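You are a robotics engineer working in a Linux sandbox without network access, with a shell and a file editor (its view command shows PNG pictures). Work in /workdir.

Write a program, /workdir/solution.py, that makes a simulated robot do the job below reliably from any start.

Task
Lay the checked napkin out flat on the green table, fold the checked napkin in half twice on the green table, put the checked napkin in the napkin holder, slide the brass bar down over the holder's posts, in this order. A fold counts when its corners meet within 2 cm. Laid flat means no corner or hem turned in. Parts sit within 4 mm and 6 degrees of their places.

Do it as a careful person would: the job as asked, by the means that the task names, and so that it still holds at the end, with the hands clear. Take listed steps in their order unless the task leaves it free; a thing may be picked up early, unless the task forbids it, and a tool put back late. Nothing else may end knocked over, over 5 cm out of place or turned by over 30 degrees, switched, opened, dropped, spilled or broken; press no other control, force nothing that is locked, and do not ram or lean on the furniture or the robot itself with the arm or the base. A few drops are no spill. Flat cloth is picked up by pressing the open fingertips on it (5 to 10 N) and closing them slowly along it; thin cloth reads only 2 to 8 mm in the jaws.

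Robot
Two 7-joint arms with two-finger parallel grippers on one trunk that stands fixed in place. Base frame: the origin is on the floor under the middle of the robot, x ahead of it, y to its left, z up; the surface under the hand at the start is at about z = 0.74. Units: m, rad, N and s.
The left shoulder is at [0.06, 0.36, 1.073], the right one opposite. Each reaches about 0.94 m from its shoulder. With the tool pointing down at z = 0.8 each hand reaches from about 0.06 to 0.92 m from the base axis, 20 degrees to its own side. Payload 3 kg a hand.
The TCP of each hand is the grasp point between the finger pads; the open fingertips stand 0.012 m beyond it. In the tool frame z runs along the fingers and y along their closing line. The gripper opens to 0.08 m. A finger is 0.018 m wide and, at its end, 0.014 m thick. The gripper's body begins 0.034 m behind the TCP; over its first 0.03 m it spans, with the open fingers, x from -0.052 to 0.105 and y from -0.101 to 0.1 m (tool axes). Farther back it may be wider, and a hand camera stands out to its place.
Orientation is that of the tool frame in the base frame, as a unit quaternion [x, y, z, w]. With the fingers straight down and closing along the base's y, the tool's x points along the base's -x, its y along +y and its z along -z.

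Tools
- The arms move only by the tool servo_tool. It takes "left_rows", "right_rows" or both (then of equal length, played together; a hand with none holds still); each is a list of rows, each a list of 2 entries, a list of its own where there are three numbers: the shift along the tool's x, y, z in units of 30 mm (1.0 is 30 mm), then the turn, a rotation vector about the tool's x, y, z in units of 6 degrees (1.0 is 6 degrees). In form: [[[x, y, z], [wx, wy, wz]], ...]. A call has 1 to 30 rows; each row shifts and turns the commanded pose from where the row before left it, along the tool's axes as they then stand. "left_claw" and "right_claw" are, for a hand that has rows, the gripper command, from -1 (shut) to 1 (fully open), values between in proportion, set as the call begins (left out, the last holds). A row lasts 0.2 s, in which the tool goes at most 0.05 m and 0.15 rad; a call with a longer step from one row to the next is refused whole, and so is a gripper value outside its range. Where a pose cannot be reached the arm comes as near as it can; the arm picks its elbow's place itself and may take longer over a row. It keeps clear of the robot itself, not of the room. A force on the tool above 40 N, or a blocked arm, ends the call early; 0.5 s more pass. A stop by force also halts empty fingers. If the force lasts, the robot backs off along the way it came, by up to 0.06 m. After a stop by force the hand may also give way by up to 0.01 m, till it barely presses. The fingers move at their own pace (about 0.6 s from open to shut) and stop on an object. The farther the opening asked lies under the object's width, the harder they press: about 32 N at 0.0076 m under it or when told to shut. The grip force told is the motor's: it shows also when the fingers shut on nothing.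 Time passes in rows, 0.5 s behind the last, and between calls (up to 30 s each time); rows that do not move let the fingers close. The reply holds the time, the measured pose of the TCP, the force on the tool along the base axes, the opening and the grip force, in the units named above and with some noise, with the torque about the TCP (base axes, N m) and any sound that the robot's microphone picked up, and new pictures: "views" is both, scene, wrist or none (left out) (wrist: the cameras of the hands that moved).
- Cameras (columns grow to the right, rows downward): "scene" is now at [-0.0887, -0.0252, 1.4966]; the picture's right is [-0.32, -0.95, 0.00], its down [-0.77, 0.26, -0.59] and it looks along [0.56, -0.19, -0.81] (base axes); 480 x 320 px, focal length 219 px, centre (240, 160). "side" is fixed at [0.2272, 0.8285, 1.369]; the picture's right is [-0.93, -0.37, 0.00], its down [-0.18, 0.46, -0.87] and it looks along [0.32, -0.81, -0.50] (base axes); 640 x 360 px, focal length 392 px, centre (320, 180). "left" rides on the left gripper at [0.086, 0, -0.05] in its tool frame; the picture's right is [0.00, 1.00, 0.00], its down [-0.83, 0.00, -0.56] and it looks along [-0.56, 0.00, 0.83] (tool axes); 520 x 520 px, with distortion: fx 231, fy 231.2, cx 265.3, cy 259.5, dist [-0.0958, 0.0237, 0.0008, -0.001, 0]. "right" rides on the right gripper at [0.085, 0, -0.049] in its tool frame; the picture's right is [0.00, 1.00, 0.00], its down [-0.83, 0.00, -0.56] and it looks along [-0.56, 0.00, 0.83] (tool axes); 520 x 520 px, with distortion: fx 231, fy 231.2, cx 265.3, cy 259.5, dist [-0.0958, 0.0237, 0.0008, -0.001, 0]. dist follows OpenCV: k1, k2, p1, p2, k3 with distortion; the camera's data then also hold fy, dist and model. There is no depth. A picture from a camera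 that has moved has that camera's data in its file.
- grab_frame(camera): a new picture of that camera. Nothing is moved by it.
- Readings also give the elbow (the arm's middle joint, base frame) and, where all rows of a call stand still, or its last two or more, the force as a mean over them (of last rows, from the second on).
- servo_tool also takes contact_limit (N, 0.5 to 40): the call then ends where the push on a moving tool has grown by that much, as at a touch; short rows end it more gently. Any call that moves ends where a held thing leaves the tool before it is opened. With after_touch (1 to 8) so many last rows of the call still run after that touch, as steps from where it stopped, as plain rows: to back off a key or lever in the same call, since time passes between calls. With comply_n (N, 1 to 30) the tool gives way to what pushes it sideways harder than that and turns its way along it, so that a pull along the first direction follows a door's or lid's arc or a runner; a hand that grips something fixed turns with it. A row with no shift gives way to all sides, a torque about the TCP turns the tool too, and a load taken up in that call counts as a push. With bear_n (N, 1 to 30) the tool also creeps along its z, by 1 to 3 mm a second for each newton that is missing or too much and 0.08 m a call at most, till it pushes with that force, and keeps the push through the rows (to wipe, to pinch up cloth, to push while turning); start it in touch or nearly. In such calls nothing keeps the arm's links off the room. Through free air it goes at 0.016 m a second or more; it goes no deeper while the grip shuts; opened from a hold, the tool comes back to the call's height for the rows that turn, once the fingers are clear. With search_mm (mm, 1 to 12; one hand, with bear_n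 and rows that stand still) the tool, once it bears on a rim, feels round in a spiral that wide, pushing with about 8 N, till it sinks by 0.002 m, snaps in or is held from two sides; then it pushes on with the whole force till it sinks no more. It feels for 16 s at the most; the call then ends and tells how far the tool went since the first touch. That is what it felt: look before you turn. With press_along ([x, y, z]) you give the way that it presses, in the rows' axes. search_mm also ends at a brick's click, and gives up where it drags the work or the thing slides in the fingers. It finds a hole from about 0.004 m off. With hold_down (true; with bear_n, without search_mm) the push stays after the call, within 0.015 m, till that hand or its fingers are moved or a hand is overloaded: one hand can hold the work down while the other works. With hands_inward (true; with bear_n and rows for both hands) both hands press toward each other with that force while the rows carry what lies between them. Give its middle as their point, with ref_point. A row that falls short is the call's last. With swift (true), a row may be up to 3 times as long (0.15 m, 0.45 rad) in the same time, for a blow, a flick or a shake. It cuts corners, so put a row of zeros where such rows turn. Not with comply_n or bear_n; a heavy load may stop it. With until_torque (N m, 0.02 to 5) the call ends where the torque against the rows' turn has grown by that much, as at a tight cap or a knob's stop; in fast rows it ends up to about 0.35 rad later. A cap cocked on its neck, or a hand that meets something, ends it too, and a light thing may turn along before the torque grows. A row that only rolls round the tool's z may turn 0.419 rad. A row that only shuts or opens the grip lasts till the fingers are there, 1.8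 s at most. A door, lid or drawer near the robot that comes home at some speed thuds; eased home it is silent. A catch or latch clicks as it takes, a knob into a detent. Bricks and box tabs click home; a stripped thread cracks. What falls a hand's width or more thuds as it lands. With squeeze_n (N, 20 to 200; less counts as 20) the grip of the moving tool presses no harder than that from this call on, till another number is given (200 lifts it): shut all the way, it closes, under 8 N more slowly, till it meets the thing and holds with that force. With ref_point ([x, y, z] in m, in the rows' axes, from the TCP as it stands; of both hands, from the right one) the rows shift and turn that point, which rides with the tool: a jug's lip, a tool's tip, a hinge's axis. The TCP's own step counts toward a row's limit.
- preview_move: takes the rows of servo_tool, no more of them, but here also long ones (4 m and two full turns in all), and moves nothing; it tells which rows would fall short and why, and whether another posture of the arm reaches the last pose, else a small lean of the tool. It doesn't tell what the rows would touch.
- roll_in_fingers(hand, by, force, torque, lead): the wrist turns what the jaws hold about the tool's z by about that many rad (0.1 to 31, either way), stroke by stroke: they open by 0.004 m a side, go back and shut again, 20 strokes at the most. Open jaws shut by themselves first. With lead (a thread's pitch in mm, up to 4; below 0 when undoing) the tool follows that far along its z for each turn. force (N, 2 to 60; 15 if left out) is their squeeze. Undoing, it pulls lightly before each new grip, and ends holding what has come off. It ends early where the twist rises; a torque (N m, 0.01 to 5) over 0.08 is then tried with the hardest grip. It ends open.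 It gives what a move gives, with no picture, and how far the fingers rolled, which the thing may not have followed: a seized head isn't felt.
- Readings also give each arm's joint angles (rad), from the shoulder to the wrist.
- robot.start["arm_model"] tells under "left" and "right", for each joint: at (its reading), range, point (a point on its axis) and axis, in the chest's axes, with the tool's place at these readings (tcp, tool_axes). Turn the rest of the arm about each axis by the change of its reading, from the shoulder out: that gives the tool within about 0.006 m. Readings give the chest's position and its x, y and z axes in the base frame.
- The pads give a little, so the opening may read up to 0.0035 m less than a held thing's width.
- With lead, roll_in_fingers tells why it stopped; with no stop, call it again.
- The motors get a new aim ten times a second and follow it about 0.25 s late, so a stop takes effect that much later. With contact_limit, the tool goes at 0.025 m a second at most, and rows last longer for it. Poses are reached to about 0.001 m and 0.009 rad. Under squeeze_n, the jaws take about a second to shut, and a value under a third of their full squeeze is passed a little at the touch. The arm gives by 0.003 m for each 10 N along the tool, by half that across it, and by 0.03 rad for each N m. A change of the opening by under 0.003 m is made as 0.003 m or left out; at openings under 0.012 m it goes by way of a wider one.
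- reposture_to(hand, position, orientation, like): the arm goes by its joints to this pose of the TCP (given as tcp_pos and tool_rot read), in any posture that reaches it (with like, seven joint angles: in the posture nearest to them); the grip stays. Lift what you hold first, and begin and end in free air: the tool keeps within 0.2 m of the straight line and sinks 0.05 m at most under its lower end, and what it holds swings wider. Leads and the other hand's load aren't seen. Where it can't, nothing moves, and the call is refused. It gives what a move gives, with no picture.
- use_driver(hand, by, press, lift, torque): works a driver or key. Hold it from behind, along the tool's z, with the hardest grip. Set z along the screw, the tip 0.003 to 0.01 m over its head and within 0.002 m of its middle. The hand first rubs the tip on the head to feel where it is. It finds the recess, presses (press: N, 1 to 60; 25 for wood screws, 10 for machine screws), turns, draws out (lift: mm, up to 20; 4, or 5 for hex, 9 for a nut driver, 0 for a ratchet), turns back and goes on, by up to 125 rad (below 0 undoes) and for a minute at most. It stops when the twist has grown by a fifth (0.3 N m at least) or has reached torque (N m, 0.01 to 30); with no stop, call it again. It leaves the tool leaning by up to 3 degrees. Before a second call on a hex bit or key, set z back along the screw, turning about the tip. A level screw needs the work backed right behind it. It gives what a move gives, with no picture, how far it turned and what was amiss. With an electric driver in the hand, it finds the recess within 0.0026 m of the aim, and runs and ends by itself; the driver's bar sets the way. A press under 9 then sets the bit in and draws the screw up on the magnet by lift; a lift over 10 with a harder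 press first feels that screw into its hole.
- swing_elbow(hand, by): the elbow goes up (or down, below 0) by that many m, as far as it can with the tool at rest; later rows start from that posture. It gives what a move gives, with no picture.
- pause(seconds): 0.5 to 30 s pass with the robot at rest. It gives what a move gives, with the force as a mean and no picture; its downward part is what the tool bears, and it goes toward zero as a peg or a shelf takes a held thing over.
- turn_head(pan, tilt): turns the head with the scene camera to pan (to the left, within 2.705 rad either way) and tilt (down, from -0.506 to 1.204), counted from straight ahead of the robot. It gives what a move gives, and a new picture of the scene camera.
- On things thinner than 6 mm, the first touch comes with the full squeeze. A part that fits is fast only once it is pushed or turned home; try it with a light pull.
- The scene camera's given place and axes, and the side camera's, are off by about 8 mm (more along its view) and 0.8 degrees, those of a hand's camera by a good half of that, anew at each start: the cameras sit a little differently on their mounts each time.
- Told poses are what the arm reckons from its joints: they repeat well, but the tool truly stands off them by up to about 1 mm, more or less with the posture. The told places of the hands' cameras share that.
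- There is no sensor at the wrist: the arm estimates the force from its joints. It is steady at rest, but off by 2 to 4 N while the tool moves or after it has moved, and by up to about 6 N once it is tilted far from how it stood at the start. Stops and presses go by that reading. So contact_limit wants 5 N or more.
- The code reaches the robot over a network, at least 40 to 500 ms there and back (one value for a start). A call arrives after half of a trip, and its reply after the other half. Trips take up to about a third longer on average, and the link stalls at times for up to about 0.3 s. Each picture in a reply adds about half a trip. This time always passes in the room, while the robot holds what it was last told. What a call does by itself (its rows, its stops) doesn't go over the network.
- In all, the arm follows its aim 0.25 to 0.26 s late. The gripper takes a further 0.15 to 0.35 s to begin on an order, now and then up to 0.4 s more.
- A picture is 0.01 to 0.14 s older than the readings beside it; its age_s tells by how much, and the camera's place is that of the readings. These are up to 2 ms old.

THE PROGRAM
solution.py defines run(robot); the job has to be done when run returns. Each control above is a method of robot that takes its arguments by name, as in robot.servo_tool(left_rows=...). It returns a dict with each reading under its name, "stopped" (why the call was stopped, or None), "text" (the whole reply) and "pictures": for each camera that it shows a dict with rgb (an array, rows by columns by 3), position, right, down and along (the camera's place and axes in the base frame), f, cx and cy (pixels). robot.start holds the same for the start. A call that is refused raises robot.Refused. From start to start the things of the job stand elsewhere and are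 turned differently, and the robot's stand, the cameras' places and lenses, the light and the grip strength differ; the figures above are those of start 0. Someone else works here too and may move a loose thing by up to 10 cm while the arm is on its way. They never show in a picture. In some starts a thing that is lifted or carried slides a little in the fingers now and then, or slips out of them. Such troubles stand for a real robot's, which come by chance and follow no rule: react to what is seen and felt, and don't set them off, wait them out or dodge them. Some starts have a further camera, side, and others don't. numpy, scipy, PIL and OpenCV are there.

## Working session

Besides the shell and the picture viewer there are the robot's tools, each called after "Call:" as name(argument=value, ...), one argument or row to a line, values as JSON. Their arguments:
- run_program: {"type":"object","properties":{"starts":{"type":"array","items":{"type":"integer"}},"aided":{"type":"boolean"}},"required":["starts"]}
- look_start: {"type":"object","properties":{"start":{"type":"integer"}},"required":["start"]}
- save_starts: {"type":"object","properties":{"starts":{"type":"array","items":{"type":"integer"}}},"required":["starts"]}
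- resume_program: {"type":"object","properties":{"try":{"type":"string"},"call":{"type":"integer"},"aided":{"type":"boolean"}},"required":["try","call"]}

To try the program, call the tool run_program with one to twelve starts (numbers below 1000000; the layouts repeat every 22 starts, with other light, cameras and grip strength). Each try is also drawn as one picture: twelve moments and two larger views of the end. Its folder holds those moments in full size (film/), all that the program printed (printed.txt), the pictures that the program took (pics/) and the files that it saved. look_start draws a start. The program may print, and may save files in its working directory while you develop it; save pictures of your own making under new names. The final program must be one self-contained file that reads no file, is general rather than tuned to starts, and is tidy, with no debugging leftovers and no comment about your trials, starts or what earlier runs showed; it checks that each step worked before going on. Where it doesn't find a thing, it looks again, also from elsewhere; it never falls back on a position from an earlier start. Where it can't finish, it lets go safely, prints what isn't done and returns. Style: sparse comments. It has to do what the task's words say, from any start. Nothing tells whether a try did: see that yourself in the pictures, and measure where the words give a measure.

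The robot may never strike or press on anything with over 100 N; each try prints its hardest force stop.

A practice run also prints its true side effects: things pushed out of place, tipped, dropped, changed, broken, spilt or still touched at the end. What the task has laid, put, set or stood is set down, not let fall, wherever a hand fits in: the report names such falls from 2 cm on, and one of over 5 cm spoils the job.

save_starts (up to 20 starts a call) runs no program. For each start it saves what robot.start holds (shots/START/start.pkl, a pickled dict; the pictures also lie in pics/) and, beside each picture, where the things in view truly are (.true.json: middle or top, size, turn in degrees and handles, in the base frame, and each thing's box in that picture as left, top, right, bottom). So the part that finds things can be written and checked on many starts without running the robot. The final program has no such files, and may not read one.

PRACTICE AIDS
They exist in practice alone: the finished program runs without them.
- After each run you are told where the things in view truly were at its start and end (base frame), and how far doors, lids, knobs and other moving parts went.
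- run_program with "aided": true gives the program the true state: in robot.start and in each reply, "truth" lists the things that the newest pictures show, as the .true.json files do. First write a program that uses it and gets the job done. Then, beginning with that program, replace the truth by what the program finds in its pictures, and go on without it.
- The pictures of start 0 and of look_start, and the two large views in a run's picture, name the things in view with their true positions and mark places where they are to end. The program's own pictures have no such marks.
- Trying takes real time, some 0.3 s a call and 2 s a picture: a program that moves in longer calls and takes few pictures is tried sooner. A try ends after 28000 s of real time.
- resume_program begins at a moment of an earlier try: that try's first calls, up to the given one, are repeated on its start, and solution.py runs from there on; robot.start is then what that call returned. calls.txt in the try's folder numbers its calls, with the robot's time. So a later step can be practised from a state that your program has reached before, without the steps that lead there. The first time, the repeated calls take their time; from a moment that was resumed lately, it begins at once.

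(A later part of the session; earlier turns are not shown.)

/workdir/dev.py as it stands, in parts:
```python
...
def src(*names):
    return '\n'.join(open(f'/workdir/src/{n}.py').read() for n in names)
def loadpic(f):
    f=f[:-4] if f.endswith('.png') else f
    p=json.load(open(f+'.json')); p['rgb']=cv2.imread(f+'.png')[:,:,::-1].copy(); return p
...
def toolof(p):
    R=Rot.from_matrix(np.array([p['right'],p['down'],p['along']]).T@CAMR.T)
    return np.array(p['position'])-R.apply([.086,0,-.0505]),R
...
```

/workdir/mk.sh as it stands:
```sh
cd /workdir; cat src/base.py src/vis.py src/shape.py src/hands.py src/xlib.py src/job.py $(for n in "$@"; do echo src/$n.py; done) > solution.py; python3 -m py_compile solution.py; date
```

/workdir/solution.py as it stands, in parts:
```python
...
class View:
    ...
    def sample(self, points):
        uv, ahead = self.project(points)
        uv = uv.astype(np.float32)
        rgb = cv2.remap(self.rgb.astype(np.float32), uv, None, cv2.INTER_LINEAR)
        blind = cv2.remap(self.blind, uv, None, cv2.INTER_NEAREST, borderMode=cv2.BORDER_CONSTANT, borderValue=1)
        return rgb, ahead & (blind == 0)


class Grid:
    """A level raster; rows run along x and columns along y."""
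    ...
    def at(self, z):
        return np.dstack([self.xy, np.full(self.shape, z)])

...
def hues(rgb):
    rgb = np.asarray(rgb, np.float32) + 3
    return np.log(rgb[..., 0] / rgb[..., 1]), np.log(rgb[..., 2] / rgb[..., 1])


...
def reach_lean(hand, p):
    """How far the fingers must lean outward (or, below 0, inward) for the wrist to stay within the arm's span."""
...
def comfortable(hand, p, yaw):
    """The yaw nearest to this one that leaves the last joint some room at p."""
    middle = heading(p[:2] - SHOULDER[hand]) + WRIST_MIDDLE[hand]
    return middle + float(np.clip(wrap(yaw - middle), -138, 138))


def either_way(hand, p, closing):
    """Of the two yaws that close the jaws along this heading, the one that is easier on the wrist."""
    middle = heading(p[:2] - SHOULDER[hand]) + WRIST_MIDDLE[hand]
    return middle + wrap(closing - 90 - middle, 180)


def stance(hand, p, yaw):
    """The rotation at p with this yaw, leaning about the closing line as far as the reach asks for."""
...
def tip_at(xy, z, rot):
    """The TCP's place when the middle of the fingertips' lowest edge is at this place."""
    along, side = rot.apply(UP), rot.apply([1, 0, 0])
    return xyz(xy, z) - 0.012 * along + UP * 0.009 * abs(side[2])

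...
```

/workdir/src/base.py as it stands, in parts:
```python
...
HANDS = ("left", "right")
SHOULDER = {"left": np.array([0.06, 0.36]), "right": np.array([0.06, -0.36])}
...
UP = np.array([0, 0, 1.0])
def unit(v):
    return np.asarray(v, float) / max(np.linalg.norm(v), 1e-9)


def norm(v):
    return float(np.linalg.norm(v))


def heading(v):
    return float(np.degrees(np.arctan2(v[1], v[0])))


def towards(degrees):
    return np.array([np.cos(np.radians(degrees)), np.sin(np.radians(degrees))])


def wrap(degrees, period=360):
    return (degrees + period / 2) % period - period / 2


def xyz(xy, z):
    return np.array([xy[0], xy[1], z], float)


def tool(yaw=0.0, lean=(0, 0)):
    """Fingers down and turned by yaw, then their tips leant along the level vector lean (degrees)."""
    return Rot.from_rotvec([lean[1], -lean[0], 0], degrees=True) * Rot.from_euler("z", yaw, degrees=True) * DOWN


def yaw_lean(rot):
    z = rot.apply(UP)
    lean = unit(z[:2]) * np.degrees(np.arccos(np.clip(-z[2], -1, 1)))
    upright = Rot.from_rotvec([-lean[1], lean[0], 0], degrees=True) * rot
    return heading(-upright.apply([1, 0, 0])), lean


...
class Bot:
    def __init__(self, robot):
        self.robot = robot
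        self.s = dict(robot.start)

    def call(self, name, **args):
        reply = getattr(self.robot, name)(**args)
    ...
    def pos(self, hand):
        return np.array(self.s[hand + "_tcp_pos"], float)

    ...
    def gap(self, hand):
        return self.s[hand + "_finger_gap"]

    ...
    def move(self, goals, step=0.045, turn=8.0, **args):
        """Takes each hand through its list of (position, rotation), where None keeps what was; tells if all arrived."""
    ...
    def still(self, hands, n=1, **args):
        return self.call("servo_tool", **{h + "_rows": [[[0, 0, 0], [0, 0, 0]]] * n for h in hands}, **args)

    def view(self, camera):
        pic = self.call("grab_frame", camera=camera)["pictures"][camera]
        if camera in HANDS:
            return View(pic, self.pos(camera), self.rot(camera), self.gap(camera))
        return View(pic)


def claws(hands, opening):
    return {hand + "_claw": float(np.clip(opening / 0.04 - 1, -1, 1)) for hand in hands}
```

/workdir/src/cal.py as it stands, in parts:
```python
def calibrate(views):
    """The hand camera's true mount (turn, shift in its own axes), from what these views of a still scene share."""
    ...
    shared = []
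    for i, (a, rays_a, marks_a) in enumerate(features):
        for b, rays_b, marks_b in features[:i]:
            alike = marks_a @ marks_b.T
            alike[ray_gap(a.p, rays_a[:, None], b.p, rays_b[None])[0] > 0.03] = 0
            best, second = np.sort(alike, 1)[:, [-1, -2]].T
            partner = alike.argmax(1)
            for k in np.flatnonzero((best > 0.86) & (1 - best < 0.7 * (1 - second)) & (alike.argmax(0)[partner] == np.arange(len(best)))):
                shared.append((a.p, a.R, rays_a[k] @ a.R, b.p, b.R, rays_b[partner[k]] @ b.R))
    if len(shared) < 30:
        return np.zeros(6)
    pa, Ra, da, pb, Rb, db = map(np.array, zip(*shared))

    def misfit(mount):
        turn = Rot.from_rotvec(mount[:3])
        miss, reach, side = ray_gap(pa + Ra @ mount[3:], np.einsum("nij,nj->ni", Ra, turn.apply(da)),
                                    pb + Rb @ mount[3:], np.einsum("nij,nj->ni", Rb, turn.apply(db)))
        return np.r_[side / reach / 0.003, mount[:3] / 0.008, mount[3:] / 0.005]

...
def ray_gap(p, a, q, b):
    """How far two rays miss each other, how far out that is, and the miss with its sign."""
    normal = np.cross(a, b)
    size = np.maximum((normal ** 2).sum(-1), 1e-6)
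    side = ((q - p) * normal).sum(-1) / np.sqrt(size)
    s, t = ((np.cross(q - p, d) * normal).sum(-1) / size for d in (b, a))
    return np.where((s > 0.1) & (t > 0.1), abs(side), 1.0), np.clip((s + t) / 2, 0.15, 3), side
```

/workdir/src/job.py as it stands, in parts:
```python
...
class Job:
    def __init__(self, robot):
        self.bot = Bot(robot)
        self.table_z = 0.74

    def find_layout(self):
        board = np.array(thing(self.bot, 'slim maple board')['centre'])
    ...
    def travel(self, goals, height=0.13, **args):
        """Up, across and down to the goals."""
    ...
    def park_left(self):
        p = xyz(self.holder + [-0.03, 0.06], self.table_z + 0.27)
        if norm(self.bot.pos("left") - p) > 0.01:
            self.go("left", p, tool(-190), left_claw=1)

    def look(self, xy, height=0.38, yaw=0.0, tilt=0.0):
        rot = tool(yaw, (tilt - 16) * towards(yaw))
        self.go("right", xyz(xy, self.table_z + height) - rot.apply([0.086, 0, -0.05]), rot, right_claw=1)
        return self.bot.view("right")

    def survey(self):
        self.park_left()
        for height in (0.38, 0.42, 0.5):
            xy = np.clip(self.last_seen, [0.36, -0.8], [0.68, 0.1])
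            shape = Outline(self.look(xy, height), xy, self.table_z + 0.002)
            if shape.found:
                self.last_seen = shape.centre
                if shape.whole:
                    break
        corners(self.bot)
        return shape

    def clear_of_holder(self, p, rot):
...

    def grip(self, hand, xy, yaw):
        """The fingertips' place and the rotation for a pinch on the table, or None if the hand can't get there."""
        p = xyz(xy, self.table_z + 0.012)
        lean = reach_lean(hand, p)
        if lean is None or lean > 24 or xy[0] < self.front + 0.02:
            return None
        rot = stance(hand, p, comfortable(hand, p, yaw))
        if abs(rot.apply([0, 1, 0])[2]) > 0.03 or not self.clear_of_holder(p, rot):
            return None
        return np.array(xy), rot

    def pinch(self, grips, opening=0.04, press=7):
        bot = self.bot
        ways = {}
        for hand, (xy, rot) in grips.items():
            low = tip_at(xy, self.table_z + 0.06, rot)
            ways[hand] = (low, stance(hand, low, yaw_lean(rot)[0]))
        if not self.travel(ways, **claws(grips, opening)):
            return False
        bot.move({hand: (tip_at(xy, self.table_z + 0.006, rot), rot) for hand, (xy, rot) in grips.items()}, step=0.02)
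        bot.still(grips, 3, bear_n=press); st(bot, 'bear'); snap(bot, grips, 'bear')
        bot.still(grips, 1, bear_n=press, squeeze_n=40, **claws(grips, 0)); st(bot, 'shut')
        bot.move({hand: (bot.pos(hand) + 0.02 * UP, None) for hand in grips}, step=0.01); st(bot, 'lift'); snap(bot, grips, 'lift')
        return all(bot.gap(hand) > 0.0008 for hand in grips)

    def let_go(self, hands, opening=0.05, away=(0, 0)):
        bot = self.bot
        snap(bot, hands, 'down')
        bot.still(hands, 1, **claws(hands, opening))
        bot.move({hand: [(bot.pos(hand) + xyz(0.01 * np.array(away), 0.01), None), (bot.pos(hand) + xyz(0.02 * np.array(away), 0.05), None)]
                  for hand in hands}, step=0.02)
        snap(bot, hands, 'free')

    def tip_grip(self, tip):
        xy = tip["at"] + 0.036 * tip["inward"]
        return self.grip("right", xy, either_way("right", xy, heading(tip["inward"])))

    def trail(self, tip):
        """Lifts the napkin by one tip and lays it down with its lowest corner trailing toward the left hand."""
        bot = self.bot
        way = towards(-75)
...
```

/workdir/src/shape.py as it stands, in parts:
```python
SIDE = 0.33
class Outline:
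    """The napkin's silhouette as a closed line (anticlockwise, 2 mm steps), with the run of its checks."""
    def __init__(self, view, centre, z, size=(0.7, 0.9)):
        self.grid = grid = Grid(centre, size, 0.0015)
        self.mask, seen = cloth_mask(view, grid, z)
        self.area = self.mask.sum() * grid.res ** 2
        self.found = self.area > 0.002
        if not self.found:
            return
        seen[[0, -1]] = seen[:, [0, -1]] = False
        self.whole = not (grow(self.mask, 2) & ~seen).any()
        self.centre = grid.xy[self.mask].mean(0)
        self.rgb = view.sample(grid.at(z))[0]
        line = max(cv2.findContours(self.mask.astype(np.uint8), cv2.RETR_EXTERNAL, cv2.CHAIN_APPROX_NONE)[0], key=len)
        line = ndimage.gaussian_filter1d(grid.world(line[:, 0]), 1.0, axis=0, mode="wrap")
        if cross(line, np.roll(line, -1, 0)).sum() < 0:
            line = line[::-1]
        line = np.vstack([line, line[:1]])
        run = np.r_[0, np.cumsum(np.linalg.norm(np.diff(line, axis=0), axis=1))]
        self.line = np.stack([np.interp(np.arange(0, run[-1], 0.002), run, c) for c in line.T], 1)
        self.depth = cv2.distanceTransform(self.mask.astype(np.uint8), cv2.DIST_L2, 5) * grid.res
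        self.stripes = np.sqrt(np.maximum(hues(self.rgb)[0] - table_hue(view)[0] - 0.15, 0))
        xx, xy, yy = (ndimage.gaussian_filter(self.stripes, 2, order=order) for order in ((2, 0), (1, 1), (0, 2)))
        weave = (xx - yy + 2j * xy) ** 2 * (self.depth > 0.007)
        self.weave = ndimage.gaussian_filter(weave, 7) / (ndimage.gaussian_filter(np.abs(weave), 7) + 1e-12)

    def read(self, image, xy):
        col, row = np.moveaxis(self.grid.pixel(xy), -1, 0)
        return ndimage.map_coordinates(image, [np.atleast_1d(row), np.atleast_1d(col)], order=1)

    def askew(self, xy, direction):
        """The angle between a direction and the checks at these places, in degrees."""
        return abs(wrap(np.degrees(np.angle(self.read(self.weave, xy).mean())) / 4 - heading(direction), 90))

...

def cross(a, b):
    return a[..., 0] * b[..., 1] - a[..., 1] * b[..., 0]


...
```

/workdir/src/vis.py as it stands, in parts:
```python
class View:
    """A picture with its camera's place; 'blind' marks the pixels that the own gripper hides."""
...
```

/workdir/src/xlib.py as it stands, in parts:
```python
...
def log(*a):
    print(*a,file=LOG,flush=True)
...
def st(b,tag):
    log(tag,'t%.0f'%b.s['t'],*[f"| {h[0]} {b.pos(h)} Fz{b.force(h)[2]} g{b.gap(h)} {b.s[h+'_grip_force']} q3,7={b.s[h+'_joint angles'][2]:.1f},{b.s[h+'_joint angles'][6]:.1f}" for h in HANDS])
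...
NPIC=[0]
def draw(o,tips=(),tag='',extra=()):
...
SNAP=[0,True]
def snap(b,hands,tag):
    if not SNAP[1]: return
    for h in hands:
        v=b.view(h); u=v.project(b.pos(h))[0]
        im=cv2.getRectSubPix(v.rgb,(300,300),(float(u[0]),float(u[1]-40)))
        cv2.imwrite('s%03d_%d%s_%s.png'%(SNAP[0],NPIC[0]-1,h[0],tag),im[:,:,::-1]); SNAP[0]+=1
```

```bash
cd /workdir; cat > t5.py <<'E'
from dev import *
s=src('base','vis','cal').replace("shared.append((a.p,","IDX.append((views.index(a),views.index(b))); shared.append((a.p,").replace("    def misfit(mount):","    global SH; SH=(pa,Ra,da,pb,Rb,db)\n    def misfit(mount):")
exec(s); DBG=[]
for d in sorted(glob.glob('runs/008*')):
    L=pickle.load(open(d+'/cal.pkl','rb')); vs=[]; IDX=[]
    for x in L:
        v=View.__new__(View); v.__dict__=x; vs.append(v)
    m=calibrate(vs); I=np.array(IDX); pa,Ra,da,pb,Rb,db=SH
    def res(x,per):
        def dr(d,i):
            d=d.copy(); d[:,:2]*=1+x[6]*per[1]
            return Rot.from_rotvec(x[:3]+per[0]*x[7:].reshape(5,3)[i]).apply(d/np.linalg.norm(d,axis=1)[:,None])
        _,reach,side=ray_gap(pa+Ra@x[3:6],np.einsum('nij,nj->ni',Ra,dr(da,I[:,0])),pb+Rb@x[3:6],np.einsum('nij,nj->ni',Rb,dr(db,I[:,1])))
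        return side/reach/.003
    for per in ((0,0),(0,1),(1,0)):
        f=lambda x:np.r_[(lambda r:np.sign(r)*np.sqrt(np.log1p(r*r)))(res(x,per)),x[:3]/.008,x[3:6]/.005,x[6]/.02,x[7:]/.005]
        r=optimize.least_squares(f,np.r_[m[:4],0,0,np.zeros(16)],x_scale=.005)
        print(d[5:],per,(r.x[:7]*1000).round(1),'cost %.0f'%r.cost,'med %.2f'%np.median(abs(res(r.x,per))), (r.x[7:]*1000).round(0) if per[0] else '')
    print([ (json.load(open(f)).get('age_s')) for f in sorted(glob.glob(d+'/pics/*right.json'))[1:6]], np.bincount(I[:,0]*5+I[:,1])[[5,10,11,15,16,17,20,21,22]])
E
python3 t5.py
```

```text
008_start14 (0, 0) [-3.7  6.  -1.1 -4.6  7.1 -1.1  0. ] cost 614 med 0.39 
008_start14 (0, 1) [-3.6  6.  -1.1 -4.6  7.2 -1.3 -0.7] cost 614 med 0.39 
008_start14 (1, 0) [-2.5  5.2  1.3 -4.5  6.3  1.9  0. ] cost 608 med 0.38 [ 1. -1. -0. -1.  2.  1. -2.  2.  0.  1.  1.  0. -0. -2. -0.]
[0.103, 0.122, 0.098, 0.106, 0.091] [ 79   0  68 121 140 100 130 150 102]
008_start18 (0, 0) [-5.1 -3.7  4.4  2.8  0.3 -0.6  0. ] cost 555 med 0.31 
008_start18 (0, 1) [-4.6 -3.7  4.2  2.8  0.2 -0.3 -2.1] cost 555 med 0.32 
008_start18 (1, 0) [-4.1 -2.8  3.9  2.8  0.1  0.1  0. ] cost 554 med 0.30 [ 0. -1.  0. -1.  2.  1. -2.  1. -1.  1. -0.  1. -0. -2. -0.]
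[0.022, 0.044, 0.021, 0.036, 0.041] [ 88  11  86 135 183  95 118 151  86]
008_start2 (0, 0) [-4.1  5.5 -8.7  3.  -1.5  0.7  0. ] cost 630 med 0.46 
008_start2 (0, 1) [-3.2  5.5 -8.7  2.9 -1.5  0.8 -3. ] cost 629 med 0.44 
008_start2 (1, 0) [ 1.5 -7.3  7.9  5.4  0.8  0.9  0. ] cost 617 med 0.46 [ 1. -0.  3.  1. -6. -4. -1.  2. -2.  1.  1.  3. -2.  0.  3.]
[0.045, 0.02, 0.042, 0.022, 0.019] [ 73  21  72 113 126  88 113 132  75]
008_start3 (0, 0) [ 0.8  1.9  8.2 -0.8 -9.4  2.7  0. ] cost 644 med 0.56 
008_start3 (0, 1) [ 1.6  2.   7.9 -0.9 -9.   1.3 -3.1] cost 644 med 0.55 
008_start3 (1, 0) [ 3.1  4.6  1.4 -1.3 -7.3 -2.  -0. ] cost 624 med 0.48 [-2.  1. -0.  1.  2.  2. -0.  0. -1.  1.  0.  1.  1. -1. -1.]
[0.031, 0.046, 0.036, 0.038, 0.049] [ 77  10  60 136 132  82 105 133  62]
008_start5 (0, 0) [-4.2  2.3  5.2  2.3 -7.9 -2.   0. ] cost 551 med 0.51 
008_start5 (0, 1) [-4.6  2.2  5.4  2.3 -7.9 -2.   1.4] cost 551 med 0.52 
008_start5 (1, 0) [-0.9  2.1  1.9  2.5 -6.7 -2.2  0. ] cost 543 med 0.49 [-1.  1.  1.  1.  1. -0. -0.  1. -0. -0. -1. -0.  1. -1.  1.]
[0.035, 0.031, 0.03, 0.037, 0.042] [ 64   5  59 126 117  88  97 104  73]
008_start9 (0, 0) [  4.9 -10.8  -6.9  -0.9   0.6  -0.8   0. ] cost 384 med 0.43 
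008_start9 (0, 1) [  4.5 -10.7  -7.   -0.9   0.5  -0.5   1.4] cost 384 med 0.43 
008_start9 (1, 0) [  4.4 -15.5  -3.    0.6   0.3   0.2   0. ] cost 379 med 0.40 [ 1. -1.  2.  0. -2. -2. -1.  0. -1.  0. -1. -0.  1. -3.  1.]
[0.099, 0.099, 0.069, 0.082, 0.089] [ 42   1  53  79 113  76  73  76  52]
```

```bash
cd /workdir; rm src/cal.py; python3 - <<'E'
s=open('src/base.py').read()
s=s.replace('''        self.s = dict(robot.start)
''','''        self.s = dict(robot.start)
        self.mount = {hand: np.zeros(3) for hand in HANDS}
''')
s=s.replace('''            return View(pic, self.pos(camera), self.rot(camera), self.gap(camera))
''','''            view = View(pic, self.pos(camera), self.rot(camera), self.gap(camera))
            view.p += self.rot(camera).apply(self.mount[camera])
            return view
''')
open('src/base.py','w').write(s)

s=open('src/shape.py').read()
s=s.replace('''        self.depth = cv2.distanceTransform(self.mask.astype(np.uint8), cv2.DIST_L2, 5) * grid.res
''','''        self.depth = (ndimage.distance_transform_edt(self.mask) - ndimage.distance_transform_edt(~self.mask)) * grid.res
''')
s=s.replace('''

def cross(a, b):''','''
    def hem_length(self, tip, sense):
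        """How far the outline runs straight from this tip, ahead (1) or back (-1)."""
        points = self.line[(tip["index"] + sense * np.arange(4, len(self.line) // 2)) % len(self.line)]
        for n in range(10, len(points), 3):
            if abs(cross(points[:n] - points[0], unit(points[n] - points[0]))).max() > 0.007:
                break
        return norm(points[n] - tip["at"]) - 0.01

    def hems(self, tips):
        """Pairs of tips that a whole hem seems to join, each with a measure of doubt."""
        n = len(self.line)
        for a in tips:
            for b in tips:
                arc = self.line[(a["index"] + np.arange((b["index"] - a["index"]) % n)) % n]
                span, along = norm(b["at"] - a["at"]), unit(b["at"] - a["at"])
                if not (0.25 < span < SIDE + 0.03 and 0.002 * len(arc) < 1.15 * span):
                    continue
                bow = abs(cross(arc - a["at"], along)).max()
                inside = arc[15:-15] + 0.015 * towards(heading(along) + 90)
                skew = np.mean([self.askew(part, along) for part in np.array_split(inside, 5)])
                yield a, b, (bow / 0.025) ** 2 + (skew / 12) ** 2 + ((SIDE - span) / 0.05) ** 2 - (a["score"] + b["score"]) / 2

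    def bite(self, target, closing, opening):
        """The place near the target where both open fingertips stand well on the cloth."""
        shifts = np.mgrid[-0.04:0.041:0.002, -0.04:0.041:0.002].reshape(2, -1).T
        cost = np.linalg.norm(shifts, axis=1)
        for side in (-1, 1):
            cost += 1.5 * np.maximum(0.008 - self.read(self.depth, target + shifts + side * (opening / 2 + 0.005) * towards(closing)), 0)
        return target + shifts[cost.argmin()]

    def box(self):
        """The corners of the smallest rectangle round the outline, anticlockwise."""
        corners = cv2.boxPoints(cv2.minAreaRect((self.line * 1000).astype(np.float32))).astype(float) / 1000
        return corners if cross(corners[1] - corners[0], corners[2] - corners[1]) > 0 else corners[::-1]


def cross(a, b):''')
open('src/shape.py','w').write(s)

s=open('src/job.py').read()
a=s.index('    def grip(self')
s=s[:a]
s=s.replace("self.table_z = 0.74\n","self.table_z = 0.74\n        self.missed = []\n")
s=s.replace("tool(-190), left_claw=1","tool(-100), left_claw=1").replace("self.holder + [-0.03, 0.06], self.table_z + 0.27","self.holder + [-0.03, 0.1], self.table_z + 0.27")
s=s.replace('''    def survey(self):''','''    def calibrate(self, xy):
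        """Finds how the right camera sits off its told place, from two views turned by half a turn against each other."""
        bot, grid, plans = self.bot, Grid(xy, 0.3, 0.001), []
        for turn in (180, 0):
            yaw = heading(xy - SHOULDER["right"]) - 45 + turn
            rgb = self.look(xy, yaw=yaw).sample(grid.at(self.table_z))[0]
            plans.append(hues(cv2.GaussianBlur(rgb, (0, 0), 1))[0])
        match = cv2.matchTemplate(plans[0], plans[1][40:-40, 40:-40], cv2.TM_CCOEFF_NORMED)
        shift = (np.array(np.unravel_index(match.argmax(), match.shape)) - 40) * grid.res / 2
        if match.max() > 0.7:
            bot.mount["right"] += bot.rot("right").inv().apply(xyz(shift, 0))
        log('CAL', match.max(), bot.mount["right"])

    def survey(self):''')
s+='''    def grip(self, hand, xy, yaw):
        """The fingertips' place and the rotation for a pinch on the table, or None if the hand can't get there."""
        p = xyz(xy, self.table_z + 0.012)
        lean = reach_lean(hand, p)
        if lean is None or lean > 24 or xy[0] < self.front + 0.02:
            return None
        rot = stance(hand, p, yaw)
        if abs(rot.apply([0, 1, 0])[2]) > 0.03 or not self.clear_of_holder(p, rot):
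            return None
        return np.array(xy), rot

    def single_grip(self, shape, target, closing, opening=0.04):
        xy = shape.bite(target, closing, opening)
        yaw = either_way("right", xy, closing)
        return self.grip("right", xy, yaw) or self.grip("right", xy, comfortable("right", xy, yaw + 180))

    def pinch(self, grips, opening=0.04):
        bot = self.bot
        ways = {}
        for hand, (xy, rot) in grips.items():
            low = tip_at(xy, self.table_z + 0.06, rot)
            ways[hand] = (low, stance(hand, low, yaw_lean(rot)[0]))
        held = self.travel(ways, **claws(grips, opening))
        if held:
            bot.move({hand: (tip_at(xy, self.table_z + 0.005, rot), rot) for hand, (xy, rot) in grips.items()}, step=0.015)
            press = 4 if any(norm(xy - SHOULDER[hand]) < 0.42 for hand, (xy, _) in grips.items()) else 6
            bot.still(grips, 2, bear_n=press); st(bot, 'bear'); snap(bot, grips, 'bear')
            for _ in range(4):
                if not bot.still(grips, 1, bear_n=press, **claws(grips, 0))["stopped"]:
                    break
            st(bot, 'shut')
            bot.move({hand: (bot.pos(hand) + 0.03 * UP, None) for hand in grips}, step=0.01); st(bot, 'lift')
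        empty = [xy for hand, (xy, _) in grips.items() if not (held and self.holds(hand))]
        if empty:
            self.missed += empty; snap(bot, grips, 'miss')
            if held:
                bot.move({hand: (tip_at(xy, self.table_z + 0.004, rot), rot) for hand, (xy, rot) in grips.items()}, step=0.01)
            self.let_go(list(grips))
        return not empty

    def holds(self, hand):
        return self.bot.gap(hand) > 0.0008

    def let_go(self, hands, opening=0.05, away=(0, 0), smooth=False):
        """Opens the jaws and lifts them off; with 'smooth' they stay on the cloth at first and draw the pleat out."""
        bot = self.bot
        away = xyz(away, 0)
        snap(bot, hands, 'down')
        if smooth:
            bot.still(hands, 2, bear_n=3)
            bot.move({hand: (bot.pos(hand) + 0.03 * away, None) for hand in hands}, step=0.005, bear_n=3, **claws(hands, opening)); st(bot, 'smooth')
            away = 0 * away
        else:
            bot.still(hands, 1, **claws(hands, opening))
        bot.move({hand: [(bot.pos(hand) + 0.015 * away + 0.01 * UP, None), (bot.pos(hand) + 0.03 * away + 0.05 * UP, None)]
                  for hand in hands}, step=0.02, **claws(hands, opening))
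        snap(bot, hands, 'free')

    def doubt(self, xy):
        return sum(norm(xy - other) < 0.015 for other in self.missed)

    def trail(self, grip):
        """Lifts the napkin by one tip and lays it down with its lowest corner trailing toward the left hand."""
        bot = self.bot
        way = towards(-75)
        tail = self.near + [0.1, 0.04]
        if not self.pinch({"right": grip}):
            return
        rot = tool(15)
        bot.move({"right": [(bot.pos("right") + 0.2 * UP, None), (xyz(tail - 0.06 * way, self.table_z + 0.5), rot)]})
        bot.move({"right": [(xyz(tail + s * way, self.table_z + z), rot)
                            for s, z in ((-0.05, 0.42), (0.28, 0.08), (0.38, 0.03), (0.43, 0.017))]}, step=0.035); st(bot, 'trail')
        self.let_go(["right"], away=way)
        self.last_seen = tail + 0.21 * way

    def pairs(self, shape, tips):
        """Ways to hold the napkin in two hands: by the ends of a hem, or else slantwise across it."""
        found = []
        for a, b, doubt in shape.hems(tips):
            along = unit(b["at"] - a["at"])
            inward = towards(heading(along) + 90)
            if doubt < 2:
                found.append(dict(cost=doubt, hem=True, inward=inward,
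                                  ends=[a["at"] + 0.02 * along + 0.032 * inward, b["at"] - 0.02 * along + 0.032 * inward]))
        for tip in tips:
            far = max(shape.line, key=lambda p: norm(p - tip["at"]))
            if tip["score"] < 0.25 or norm(far - tip["at"]) < 0.33:
                continue
            for sense, hem, other in ((1, tip["ahead"], tip["back"]), (-1, tip["back"], tip["ahead"])):
                along = np.clip(shape.hem_length(tip, sense) - 0.04, 0.03, 0.1)
                first = tip["at"] + along * hem + 0.03 * other
                cost = 3.5 - 15 * along - tip["score"] + abs(wrap(heading(far - tip["at"]) - heading(tip["inward"]))) / 20
                found.append(dict(cost=cost, hem=False, ends=[first, far + 0.03 * unit(first - far)]))
        for pair in found:
            pair["ends"].sort(key=lambda xy: -xy @ towards(self.angle + 80))
            chord = pair["ends"][1] - pair["ends"][0]
            pair["body"] = np.sign(cross(chord, pair["inward"])) if pair["hem"] else -1
            pair["grips"] = self.double_grip(shape, pair["ends"], pair["body"])
            pair["cost"] += sum(self.doubt(grip[0]) for grip in pair["grips"].values() if grip)
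        return sorted(found, key=lambda pair: pair["cost"])

    def double_grip(self, shape, ends, body, opening=0.04):
        """Grips at both ends that close across the line between them, with the cameras facing apart where they can."""
        chord = heading(ends[1] - ends[0])
        grips = dict.fromkeys(HANDS)
        if not -140 < chord < -30:
            return grips
        for hand, end, yaws in zip(HANDS, ends, ((chord, chord - 180), (chord + 180, chord))):
            if hand == "left" and body < 0:
                yaws = yaws[::-1]
            for yaw in yaws:
                eased = comfortable(hand, end, yaw)
                if not grips[hand] and abs(wrap(eased - yaw)) < 15:
                    grips[hand] = self.grip(hand, shape.bite(end, eased + 90, opening), eased)
        return grips

    def lay(self, end, body, length, stretch=0.0):
        """Hangs what both hands hold and lays it down, the left hand coming to 'end' with the cloth trailing toward 'body'."""
        bot = self.bot
        chord = bot.pos("right")[:2] - bot.pos("left")[:2]
        w = towards(self.angle - 90)
        ways = {hand: [(bot.pos(hand) + 0.4 * length * UP, None)] for hand in HANDS}
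        for s, z in ((length + 0.08, length + 0.07), (length + 0.06, length), (0.4 * length, 0.2 * length), (0.04, 0.022), (0.0, 0.004)):
            for hand, side in zip(HANDS, (0, norm(chord) + stretch)):
                xy = end + s * body + side * w
                p = xyz(xy, self.table_z + z + 0.012)
                yaw = heading(w) + 180 * (bot.rot(hand).apply([1, 0, 0])[:2] @ chord > 0)
                rot = stance(hand, p, comfortable(hand, p, yaw))
                ways[hand].append((tip_at(xy, self.table_z + z, rot), rot))
        hung = bot.move({hand: way[:2] for hand, way in ways.items()}); st(bot, 'hang'); scene(bot)
        laid = bot.move({hand: way[2:] for hand, way in ways.items()}, step=0.03); st(bot, 'laid')
        return hung and laid

    def spread(self, pair):
        """Lifts the napkin with both hands and lays it down again, trailing on the side where it lay before."""
        if not self.pinch(pair["grips"]):
            return
        u, w = towards(self.angle), towards(self.angle - 90)
        body = pair["body"] * u
        length = 0.3 if pair["hem"] else 0.25
        end = self.near + (0.05 if pair["body"] > 0 else length - 0.03) * u + (0.02 if pair["hem"] else 0.05) * w
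        self.lay(end, body, length)
        self.let_go(HANDS, away=-body, smooth=pair["hem"])
        self.last_seen = self.near + SIDE / 2 * (u + w)

    def fetch(self, shape, pair):
        """Draws the napkin over the table until the left hand can reach its end of the pair."""
        bot = self.bot
        xy, other = pair["ends"]
        out = heading(xy - shape.centre)
        grip = self.single_grip(shape, xy, heading(other - xy) + 90)
        for s in np.arange(0.03, 0.3, 0.015):
            for turn in (0, -20, 20, -40, 40, -60, 60):
                goal = xy + s * towards(out + turn)
                lean = reach_lean("left", xyz(goal, self.table_z + 0.012))
                if grip and lean == 0 and goal[1] < self.holder[1] - 0.23 and goal[0] > self.front + 0.08 and not self.doubt(grip[0]):
                    if self.pinch({"right": grip}):
                        rot = stance("right", xyz(goal, self.table_z + 0.012), yaw_lean(grip[1])[0])
                        bot.move({"right": [(tip_at(goal, self.table_z + z, rot), rot) for z in (0.015, 0.004)]}, step=0.02)
                        self.let_go(["right"], away=towards(out), smooth=True)
                        self.last_seen = shape.centre + goal - xy
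                    return True
        return False

    def is_flat(self, shape, tips):
        box = shape.box()
        sides = np.linalg.norm(box - np.roll(box, 1, 0), axis=1)
        sharp = [min(norm(t["at"] - corner) for t in tips if t["score"] > 0.3) for corner in box] if max(t["score"] for t in tips) > 0.3 else [1]
        log('flat?', sides, np.array(sharp), shape.area / (sides[0] * sides[1]))
        return abs(sides - SIDE).max() < 0.02 and max(sharp) < 0.018 and shape.area > 0.94 * sides[0] * sides[1]

    def flatten(self, tries=7):
        for attempt in range(tries + 1):
            shape = self.survey()
            tips = shape.tips()
            log('SURVEY', attempt, 'area %.3f' % (shape.area / SIDE ** 2), [(t['at'], round(t['score'], 2)) for t in tips if t['score'] > .1])
            if self.is_flat(shape, tips) or attempt == tries:
                draw(shape, tips, 'end')
                return shape if self.is_flat(shape, tips) else None
            for pair in self.pairs(shape, tips):
                log('pair', {k: v for k, v in pair.items() if k not in ('grips', 'inward')}, [bool(g) for g in pair['grips'].values()])
                if pair["cost"] > 3.5:
                    continue
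                if all(pair["grips"].values()):
                    draw(shape, tips, 'hem' if pair['hem'] else 'slant', [g[0] for g in pair['grips'].values()])
                    self.spread(pair)
                    break
                if pair["grips"]["right"] and self.fetch(shape, pair):
                    draw(shape, tips, 'fetch', pair['ends'])
                    break
            else:
                options = []
                for tip in tips:
                    grip = self.single_grip(shape, tip["at"] + 0.034 * tip["inward"], heading(tip["inward"]))
                    if grip:
                        options.append((tip["score"] + 3 * norm(tip["at"] - shape.centre) - 0.5 * self.doubt(grip[0]), grip))
                grip = max(options, key=lambda option: option[0])[1]
                draw(shape, tips, 'trail', [grip[0]])
                self.trail(grip)

    def fold_once(self, shape):
        """Pinches the napkin up along its middle line, so that the halves hang together, and lays them down."""
        box = shape.box()
        middles = (box + np.roll(box, 1, 0)) / 2
        u, w = towards(self.angle), towards(self.angle - 90)
        first = np.argmin(middles @ w)
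        left, right = middles[first], middles[first - 2]
        along = unit(right - left)
        grips = self.double_grip(shape, [left + 0.025 * along, right - 0.025 * along], 1)
        if not all(grips.values()) or not self.pinch(grips):
            return False
        self.lay(self.near + 0.1 * u + 0.025 * w, u, 0.15)
        self.let_go(HANDS, opening=0.03, away=-u)
        self.last_seen = self.near + 0.16 * u + SIDE / 2 * w
        return True

    def fold_again(self, shape):
        bot = self.bot
        box = shape.box()
        along = max(box[1] - box[0], box[2] - box[1], key=norm)
        way = unit(along) * np.sign(along[1])
        xy, rot = self.grip("right", box.mean(0), either_way("right", box.mean(0), heading(way)))
        if not self.pinch({"right": (xy, rot)}):
            return False
        bot.move({"right": [(xyz(xy, self.table_z + 0.23), rot), (xyz(xy + 0.08 * way, self.table_z + 0.23), rot)]}, step=0.03); st(bot, 'hang'); scene(bot)
        bot.move({"right": [(xyz(xy + (s - 0.15) * way, self.table_z + 0.012 + z), rot)
                            for s, z in ((0.21, 0.16), (0.06, 0.035), (0.04, 0.025), (0, 0.006))]}, step=0.03); st(bot, 'laid')
        self.let_go(["right"], opening=0.03, away=-way)
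        self.last_seen = xy - 0.09 * way
        return True
'''
open('src/job.py','w').write(s)
E
cat >> src/xlib.py <<'E'
def scene(b):
    if SNAP[1]:
        cv2.imwrite('h%03d_%d.png'%(SNAP[0],NPIC[0]-1),b.view('scene').rgb[:,:,::-1]); SNAP[0]+=1
E
cat > src/e6.py <<'E'
def run(robot):
    j=Job(robot); j.find_layout(); j.park_left()
    j.calibrate(np.clip(j.last_seen,[0.36,-0.75],[0.58,0.1]))
    sh=j.flatten(6)
    if sh and j.fold_once(sh):
        sh=j.survey(); draw(sh,sh.tips(),'fold1')
        if j.fold_again(sh):
            sh=j.survey(); draw(sh,sh.tips(),'fold2')
E
sh mk.sh e6
cat > t6.py <<'E'
from dev import *
os.chdir('/tmp'); exec(open('/workdir/solution.py').read()); log=lambda *a:print(*a)
class R: start={}
for st_,k in ((14,1),(18,1),(18,2),(9,3),(5,2),(3,2),(2,4)):
    d=f'/workdir/runs/008_start{st_}'
    j=Job(R); j.bot.s=pickle.load(open(f'/workdir/shots/{st_}/start.pkl','rb')); j.bot.s['truth']=json.load(open(glob.glob(f'/workdir/shots/{st_}/pics/*scene.true.json')[0]))
    if isinstance(j.bot.s['truth'],dict): j.bot.s['truth']=j.bot.s['truth']['things']
    j.find_layout()
    fs=[f for f in sorted(glob.glob(d+'/pics/*right.png')) if abs(json.load(open(f[:-3]+'json'))['position'][2]-1.12)<.01][2:]
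    p=loadpic(fs[k]); v=View(p,*toolof(p)); sh=Outline(v,v.p[:2],.742); tips=sh.tips(); print(st_,k,sh.area/SIDE**2); j.is_flat(sh,tips)
    for pair in j.pairs(sh,tips): print('   ',{k: v for k, v in pair.items() if k not in ('grips', 'inward')}, [g and (g[0],round(yaw_lean(g[1])[0])) for g in pair['grips'].values()])
E
python3 t6.py 2>&1 | cut -c1-220
```

```text
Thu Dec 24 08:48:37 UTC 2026
14 1 0.6585330578512397
flat? [0.325 0.322 0.325 0.322] [0.32  0.013 0.313 0.005] 0.6844460531060421
    {'cost': 1.0692770102814282, 'hem': True, 'ends': [array([ 0.543, -0.459]), array([ 0.504, -0.741])], 'body': -1.0} [None, (array([ 0.504, -0.741]), 82)]
    {'cost': 1.388324022704732, 'hem': False, 'ends': [array([ 0.357, -0.449]), array([ 0.512, -0.737])], 'body': -1} [None, (array([ 0.508, -0.735]), 118)]
    {'cost': 1.388324022704732, 'hem': False, 'ends': [array([ 0.452, -0.404]), array([ 0.52 , -0.734])], 'body': -1} [None, (array([ 0.504, -0.734]), 102)]
    {'cost': 2.403115785340108, 'hem': False, 'ends': [array([ 0.38 , -0.376]), array([ 0.51, -0.66])], 'body': -1} [(array([ 0.38 , -0.378]), 115), (array([ 0.51, -0.66]), 115)]
    {'cost': 3.453115785340108, 'hem': False, 'ends': [array([ 0.378, -0.377]), array([ 0.506, -0.73 ])], 'body': -1} [(array([ 0.38 , -0.379]), 110), (array([ 0.506, -0.73 ]), 110)]
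18 1 0.6431818181818182
flat? [0.404 0.259 0.404 0.259] [0.408 0.326 0.078 0.045] 0.6696280787030637
    {'cost': 1.1054521825903691, 'hem': False, 'ends': [array([ 0.32 , -0.429]), array([ 0.467, -0.707])], 'body': -1} [(array([ 0.32 , -0.429]), 118), (array([ 0.467, -0.707]), 118)]
    {'cost': 1.1054521825903691, 'hem': False, 'ends': [array([ 0.411, -0.395]), array([ 0.475, -0.705])], 'body': -1} [None, (array([ 0.475, -0.705]), 102)]
    {'cost': 3.7882516562377178, 'hem': False, 'ends': [array([ 0.438, -0.42 ]), array([ 0.441, -0.713])], 'body': -1} [None, (array([ 0.441, -0.713]), 91)]
    {'cost': 3.7882516562377178, 'hem': False, 'ends': [array([ 0.491, -0.513]), array([ 0.448, -0.714])], 'body': -1} [None, (array([ 0.448, -0.714]), 78)]
18 2 0.522396694214876
flat? [0.328 0.266 0.328 0.266] [0.017 0.256 0.405 0.315] 0.6518884723706106
    {'cost': -0.1255880165803951, 'hem': True, 'ends': [array([ 0.616, -0.238]), array([ 0.441, -0.456])], 'body': 1.0} [None, (array([ 0.441, -0.456]), 51)]
9 3 0.6389669421487604
flat? [0.311 0.302 0.311 0.302] [0.432 0.31  0.002 0.3  ] 0.7406973154228862
    {'cost': 0.26490801864848273, 'hem': True, 'ends': [array([ 0.314, -0.464]), array([ 0.559, -0.52 ])], 'body': -1.0} [None, None]
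    {'cost': 0.958321987507379, 'hem': True, 'ends': [array([ 0.549, -0.502]), array([ 0.477, -0.722])], 'body': -1.0} [None, (array([ 0.477, -0.722]), 72)]
5 2 0.5324380165289255
flat? [0.24  0.361 0.24  0.361] [0.081 0.37  0.279 0.082] 0.6686337583276153
    {'cost': 1.2506430612848674, 'hem': False, 'ends': [array([ 0.345, -0.543]), array([ 0.481, -0.763])], 'body': -1} [None, (array([ 0.481, -0.763]), 122)]
    {'cost': 1.5249060634183953, 'hem': False, 'ends': [array([ 0.425, -0.504]), array([ 0.49, -0.76])], 'body': -1} [None, (array([ 0.49, -0.76]), 104)]
3 2 0.37696280991735537
flat? [0.153 0.357 0.153 0.357] [0.11  0.376 0.362 0.044] 0.750190102286931
    {'cost': 2.454031891581283, 'hem': False, 'ends': [array([ 0.391, -0.436]), array([ 0.478, -0.698])], 'body': -1} [None, (array([ 0.478, -0.698]), 108)]
    {'cost': 2.8082423135049677, 'hem': False, 'ends': [array([ 0.404, -0.416]), array([ 0.48 , -0.697])], 'body': -1} [None, (array([ 0.48 , -0.697]), 105)]
2 4 0.41074380165289254
flat? [0.197 0.33  0.197 0.33 ] [1] 0.6870827510673313
```

```bash
cd /workdir; python3 - <<'E'
s=open('src/job.py').read()
s=s.replace("tail = self.near + [0.1, 0.04]","tail = self.near + [0.11, 0.055]")
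s=s.replace("((-0.05, 0.42), (0.28, 0.08), (0.38, 0.03), (0.43, 0.017))","((-0.06, 0.42), (0.26, 0.08), (0.35, 0.03), (0.4, 0.017))")
s=s.replace("self.last_seen = tail + 0.21 * way","self.last_seen = tail + 0.2 * way")
a=s.index('    def double_grip'); b=s.index('    def lay(')
s=s[:a]+'''    def double_grip(self, shape, ends, body, slack=(0, 15, -15, 30, -30)):
        """Grips at both ends that close across the line between them, with the cameras facing apart where they can."""
        chord = heading(ends[1] - ends[0])
        grips = dict.fromkeys(HANDS)
        if not -140 < chord < -30:
            return grips
        for hand, end, yaws in zip(HANDS, ends, ((chord, chord - 180), (chord + 180, chord))):
            if hand == "left" and body < 0:
                yaws = yaws[::-1]
            for yaw in (comfortable(hand, end, yaw + off) for off in slack for yaw in yaws):
                if not grips[hand] and abs(wrap(yaw - chord, 180)) < max(slack) + 5 and self.grip(hand, end, yaw):
                    grips[hand] = self.grip(hand, shape.bite(end, yaw + 90, 0.04) if shape else end, yaw)
        return grips

'''+s[b:]
s=s.replace('''                yaw = heading(w) + 180 * (bot.rot(hand).apply([1, 0, 0])[:2] @ chord > 0)
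''','''                yaw = yaw_lean(bot.rot(hand))[0] + heading(w) - heading(chord)
''')
a=s.index('    def fetch'); b=s.index('    def is_flat')
s=s[:a]+'''    def fetch(self, shape, pair):
        """Draws the napkin over the table by one end of the pair until both hands can reach the pair."""
        bot = self.bot
        for s in np.arange(0.04, 0.3, 0.02):
            for xy, other in (pair["ends"], pair["ends"][::-1]):
                out, axle = heading(xy - shape.centre), xy + 1.33 * (shape.centre - xy)
                for turn in (0, -20, 20, -40, 40, -60, 60, -80, 80):
                    goal = xy + s * towards(out + turn)
                    follower = goal + norm(other - xy) * towards(heading(other - xy) + heading(goal - axle) - out)
                    if not (goal[1] < self.holder[1] - 0.23 and goal[0] > self.front + 0.08 and -120 < heading(follower - goal) < -45
                            and reach_lean("left", xyz(goal + [0.015, -0.015], self.table_z + 0.012)) == 0
                            and all(self.double_grip(None, [goal, follower], pair["body"]).values())):
                        continue
                    grip = self.single_grip(shape, xy, heading(other - xy) + 90)
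                    if not grip or self.doubt(grip[0]):
                        continue
                    if self.pinch({"right": grip}):
                        rot = tool(comfortable("right", goal, yaw_lean(grip[1])[0] + wrap(heading(goal - axle) - out)))
                        bot.move({"right": [(tip_at(goal, self.table_z + z, rot), rot) for z in (0.015, 0.004)]}, step=0.02)
                        self.let_go(["right"], away=unit(goal - axle), smooth=True)
                        self.last_seen = shape.centre + goal - xy
                    return True
        return False

'''+s[b:]
s=s.replace('if pair["grips"]["right"] and self.fetch(shape, pair):','if self.fetch(shape, pair):')
s=s.replace('''pair["cost"] += sum(self.doubt(grip[0]) for grip in pair["grips"].values() if grip)''','''pair["cost"] += sum(self.doubt(grip[0]) if grip else 0.4 for grip in pair["grips"].values())''')
s=s.replace("cost = 3.5 - 15 * along","cost = 4 - 15 * along").replace('if pair["cost"] > 3.5:','if pair["cost"] > 4:')
s=s.replace("right - 0.025 * along], 1)","right - 0.025 * along], 1, slack=(0,))")
open('src/job.py','w').write(s)
E
sh mk.sh e6; sed -i 's/^    for pair in j.pairs.*/&\n    j.pinch=lambda g:print("FETCH",g["right"][0]); P=j.pairs(sh,tips); P and j.fetch(sh,P[0])/' t6.py; time python3 t6.py 2>&1 | grep -v flat | cut -c1-190 | head -30
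```

```text
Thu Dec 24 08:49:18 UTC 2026
14 1 0.6585330578512397
    {'cost': 1.469277010281428, 'hem': True, 'ends': [array([ 0.543, -0.459]), array([ 0.504, -0.741])], 'body': -1.0} [None, (array([ 0.504, -0.741]), 82)]
    {'cost': 2.288324022704732, 'hem': False, 'ends': [array([ 0.357, -0.449]), array([ 0.512, -0.737])], 'body': -1} [None, (array([ 0.508, -0.735]), 118)]
    {'cost': 2.288324022704732, 'hem': False, 'ends': [array([ 0.452, -0.404]), array([ 0.52 , -0.734])], 'body': -1} [None, (array([ 0.504, -0.734]), 102)]
    {'cost': 2.903115785340108, 'hem': False, 'ends': [array([ 0.38 , -0.376]), array([ 0.51, -0.66])], 'body': -1} [(array([ 0.38 , -0.378]), 115), (array([ 0.51, -0.66]), 115)]
    {'cost': 3.953115785340108, 'hem': False, 'ends': [array([ 0.378, -0.377]), array([ 0.506, -0.73 ])], 'body': -1} [(array([ 0.38 , -0.379]), 110), (array([ 0.506, -0.73 ]), 110)]
FETCH [ 0.543 -0.459]
18 1 0.6431818181818182
    {'cost': 1.6054521825903691, 'hem': False, 'ends': [array([ 0.32 , -0.429]), array([ 0.467, -0.707])], 'body': -1} [(array([ 0.32 , -0.429]), 118), (array([ 0.467, -0.707]), 118)]
    {'cost': 2.005452182590369, 'hem': False, 'ends': [array([ 0.411, -0.395]), array([ 0.475, -0.705])], 'body': -1} [None, (array([ 0.475, -0.705]), 102)]
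    {'cost': 4.688251656237718, 'hem': False, 'ends': [array([ 0.438, -0.42 ]), array([ 0.441, -0.713])], 'body': -1} [None, (array([ 0.441, -0.713]), 91)]
    {'cost': 4.688251656237718, 'hem': False, 'ends': [array([ 0.491, -0.513]), array([ 0.448, -0.714])], 'body': -1} [None, (array([ 0.448, -0.714]), 78)]
FETCH [ 0.32  -0.429]
18 2 0.522396694214876
    {'cost': 0.27441198341960493, 'hem': True, 'ends': [array([ 0.616, -0.238]), array([ 0.441, -0.456])], 'body': 1.0} [None, (array([ 0.441, -0.456]), 51)]
9 3 0.6389669421487604
    {'cost': 1.0649080186484827, 'hem': True, 'ends': [array([ 0.314, -0.464]), array([ 0.559, -0.52 ])], 'body': -1.0} [None, None]
    {'cost': 1.358321987507379, 'hem': True, 'ends': [array([ 0.549, -0.502]), array([ 0.477, -0.722])], 'body': -1.0} [None, (array([ 0.477, -0.722]), 72)]
5 2 0.5324380165289255
    {'cost': 2.1506430612848675, 'hem': False, 'ends': [array([ 0.345, -0.543]), array([ 0.481, -0.763])], 'body': -1} [None, (array([ 0.481, -0.763]), 122)]
    {'cost': 2.424906063418395, 'hem': False, 'ends': [array([ 0.425, -0.504]), array([ 0.49, -0.76])], 'body': -1} [None, (array([ 0.49, -0.76]), 104)]
FETCH [ 0.345 -0.543]
3 2 0.37696280991735537
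    {'cost': 3.354031891581283, 'hem': False, 'ends': [array([ 0.391, -0.436]), array([ 0.478, -0.698])], 'body': -1} [None, (array([ 0.478, -0.698]), 108)]
    {'cost': 3.7082423135049676, 'hem': False, 'ends': [array([ 0.404, -0.416]), array([ 0.48 , -0.697])], 'body': -1} [None, (array([ 0.48 , -0.697]), 105)]
FETCH [ 0.391 -0.436]
2 4 0.41074380165289254
real	0m1.958s
user	0m1.738s
sys	0m0.234s
```

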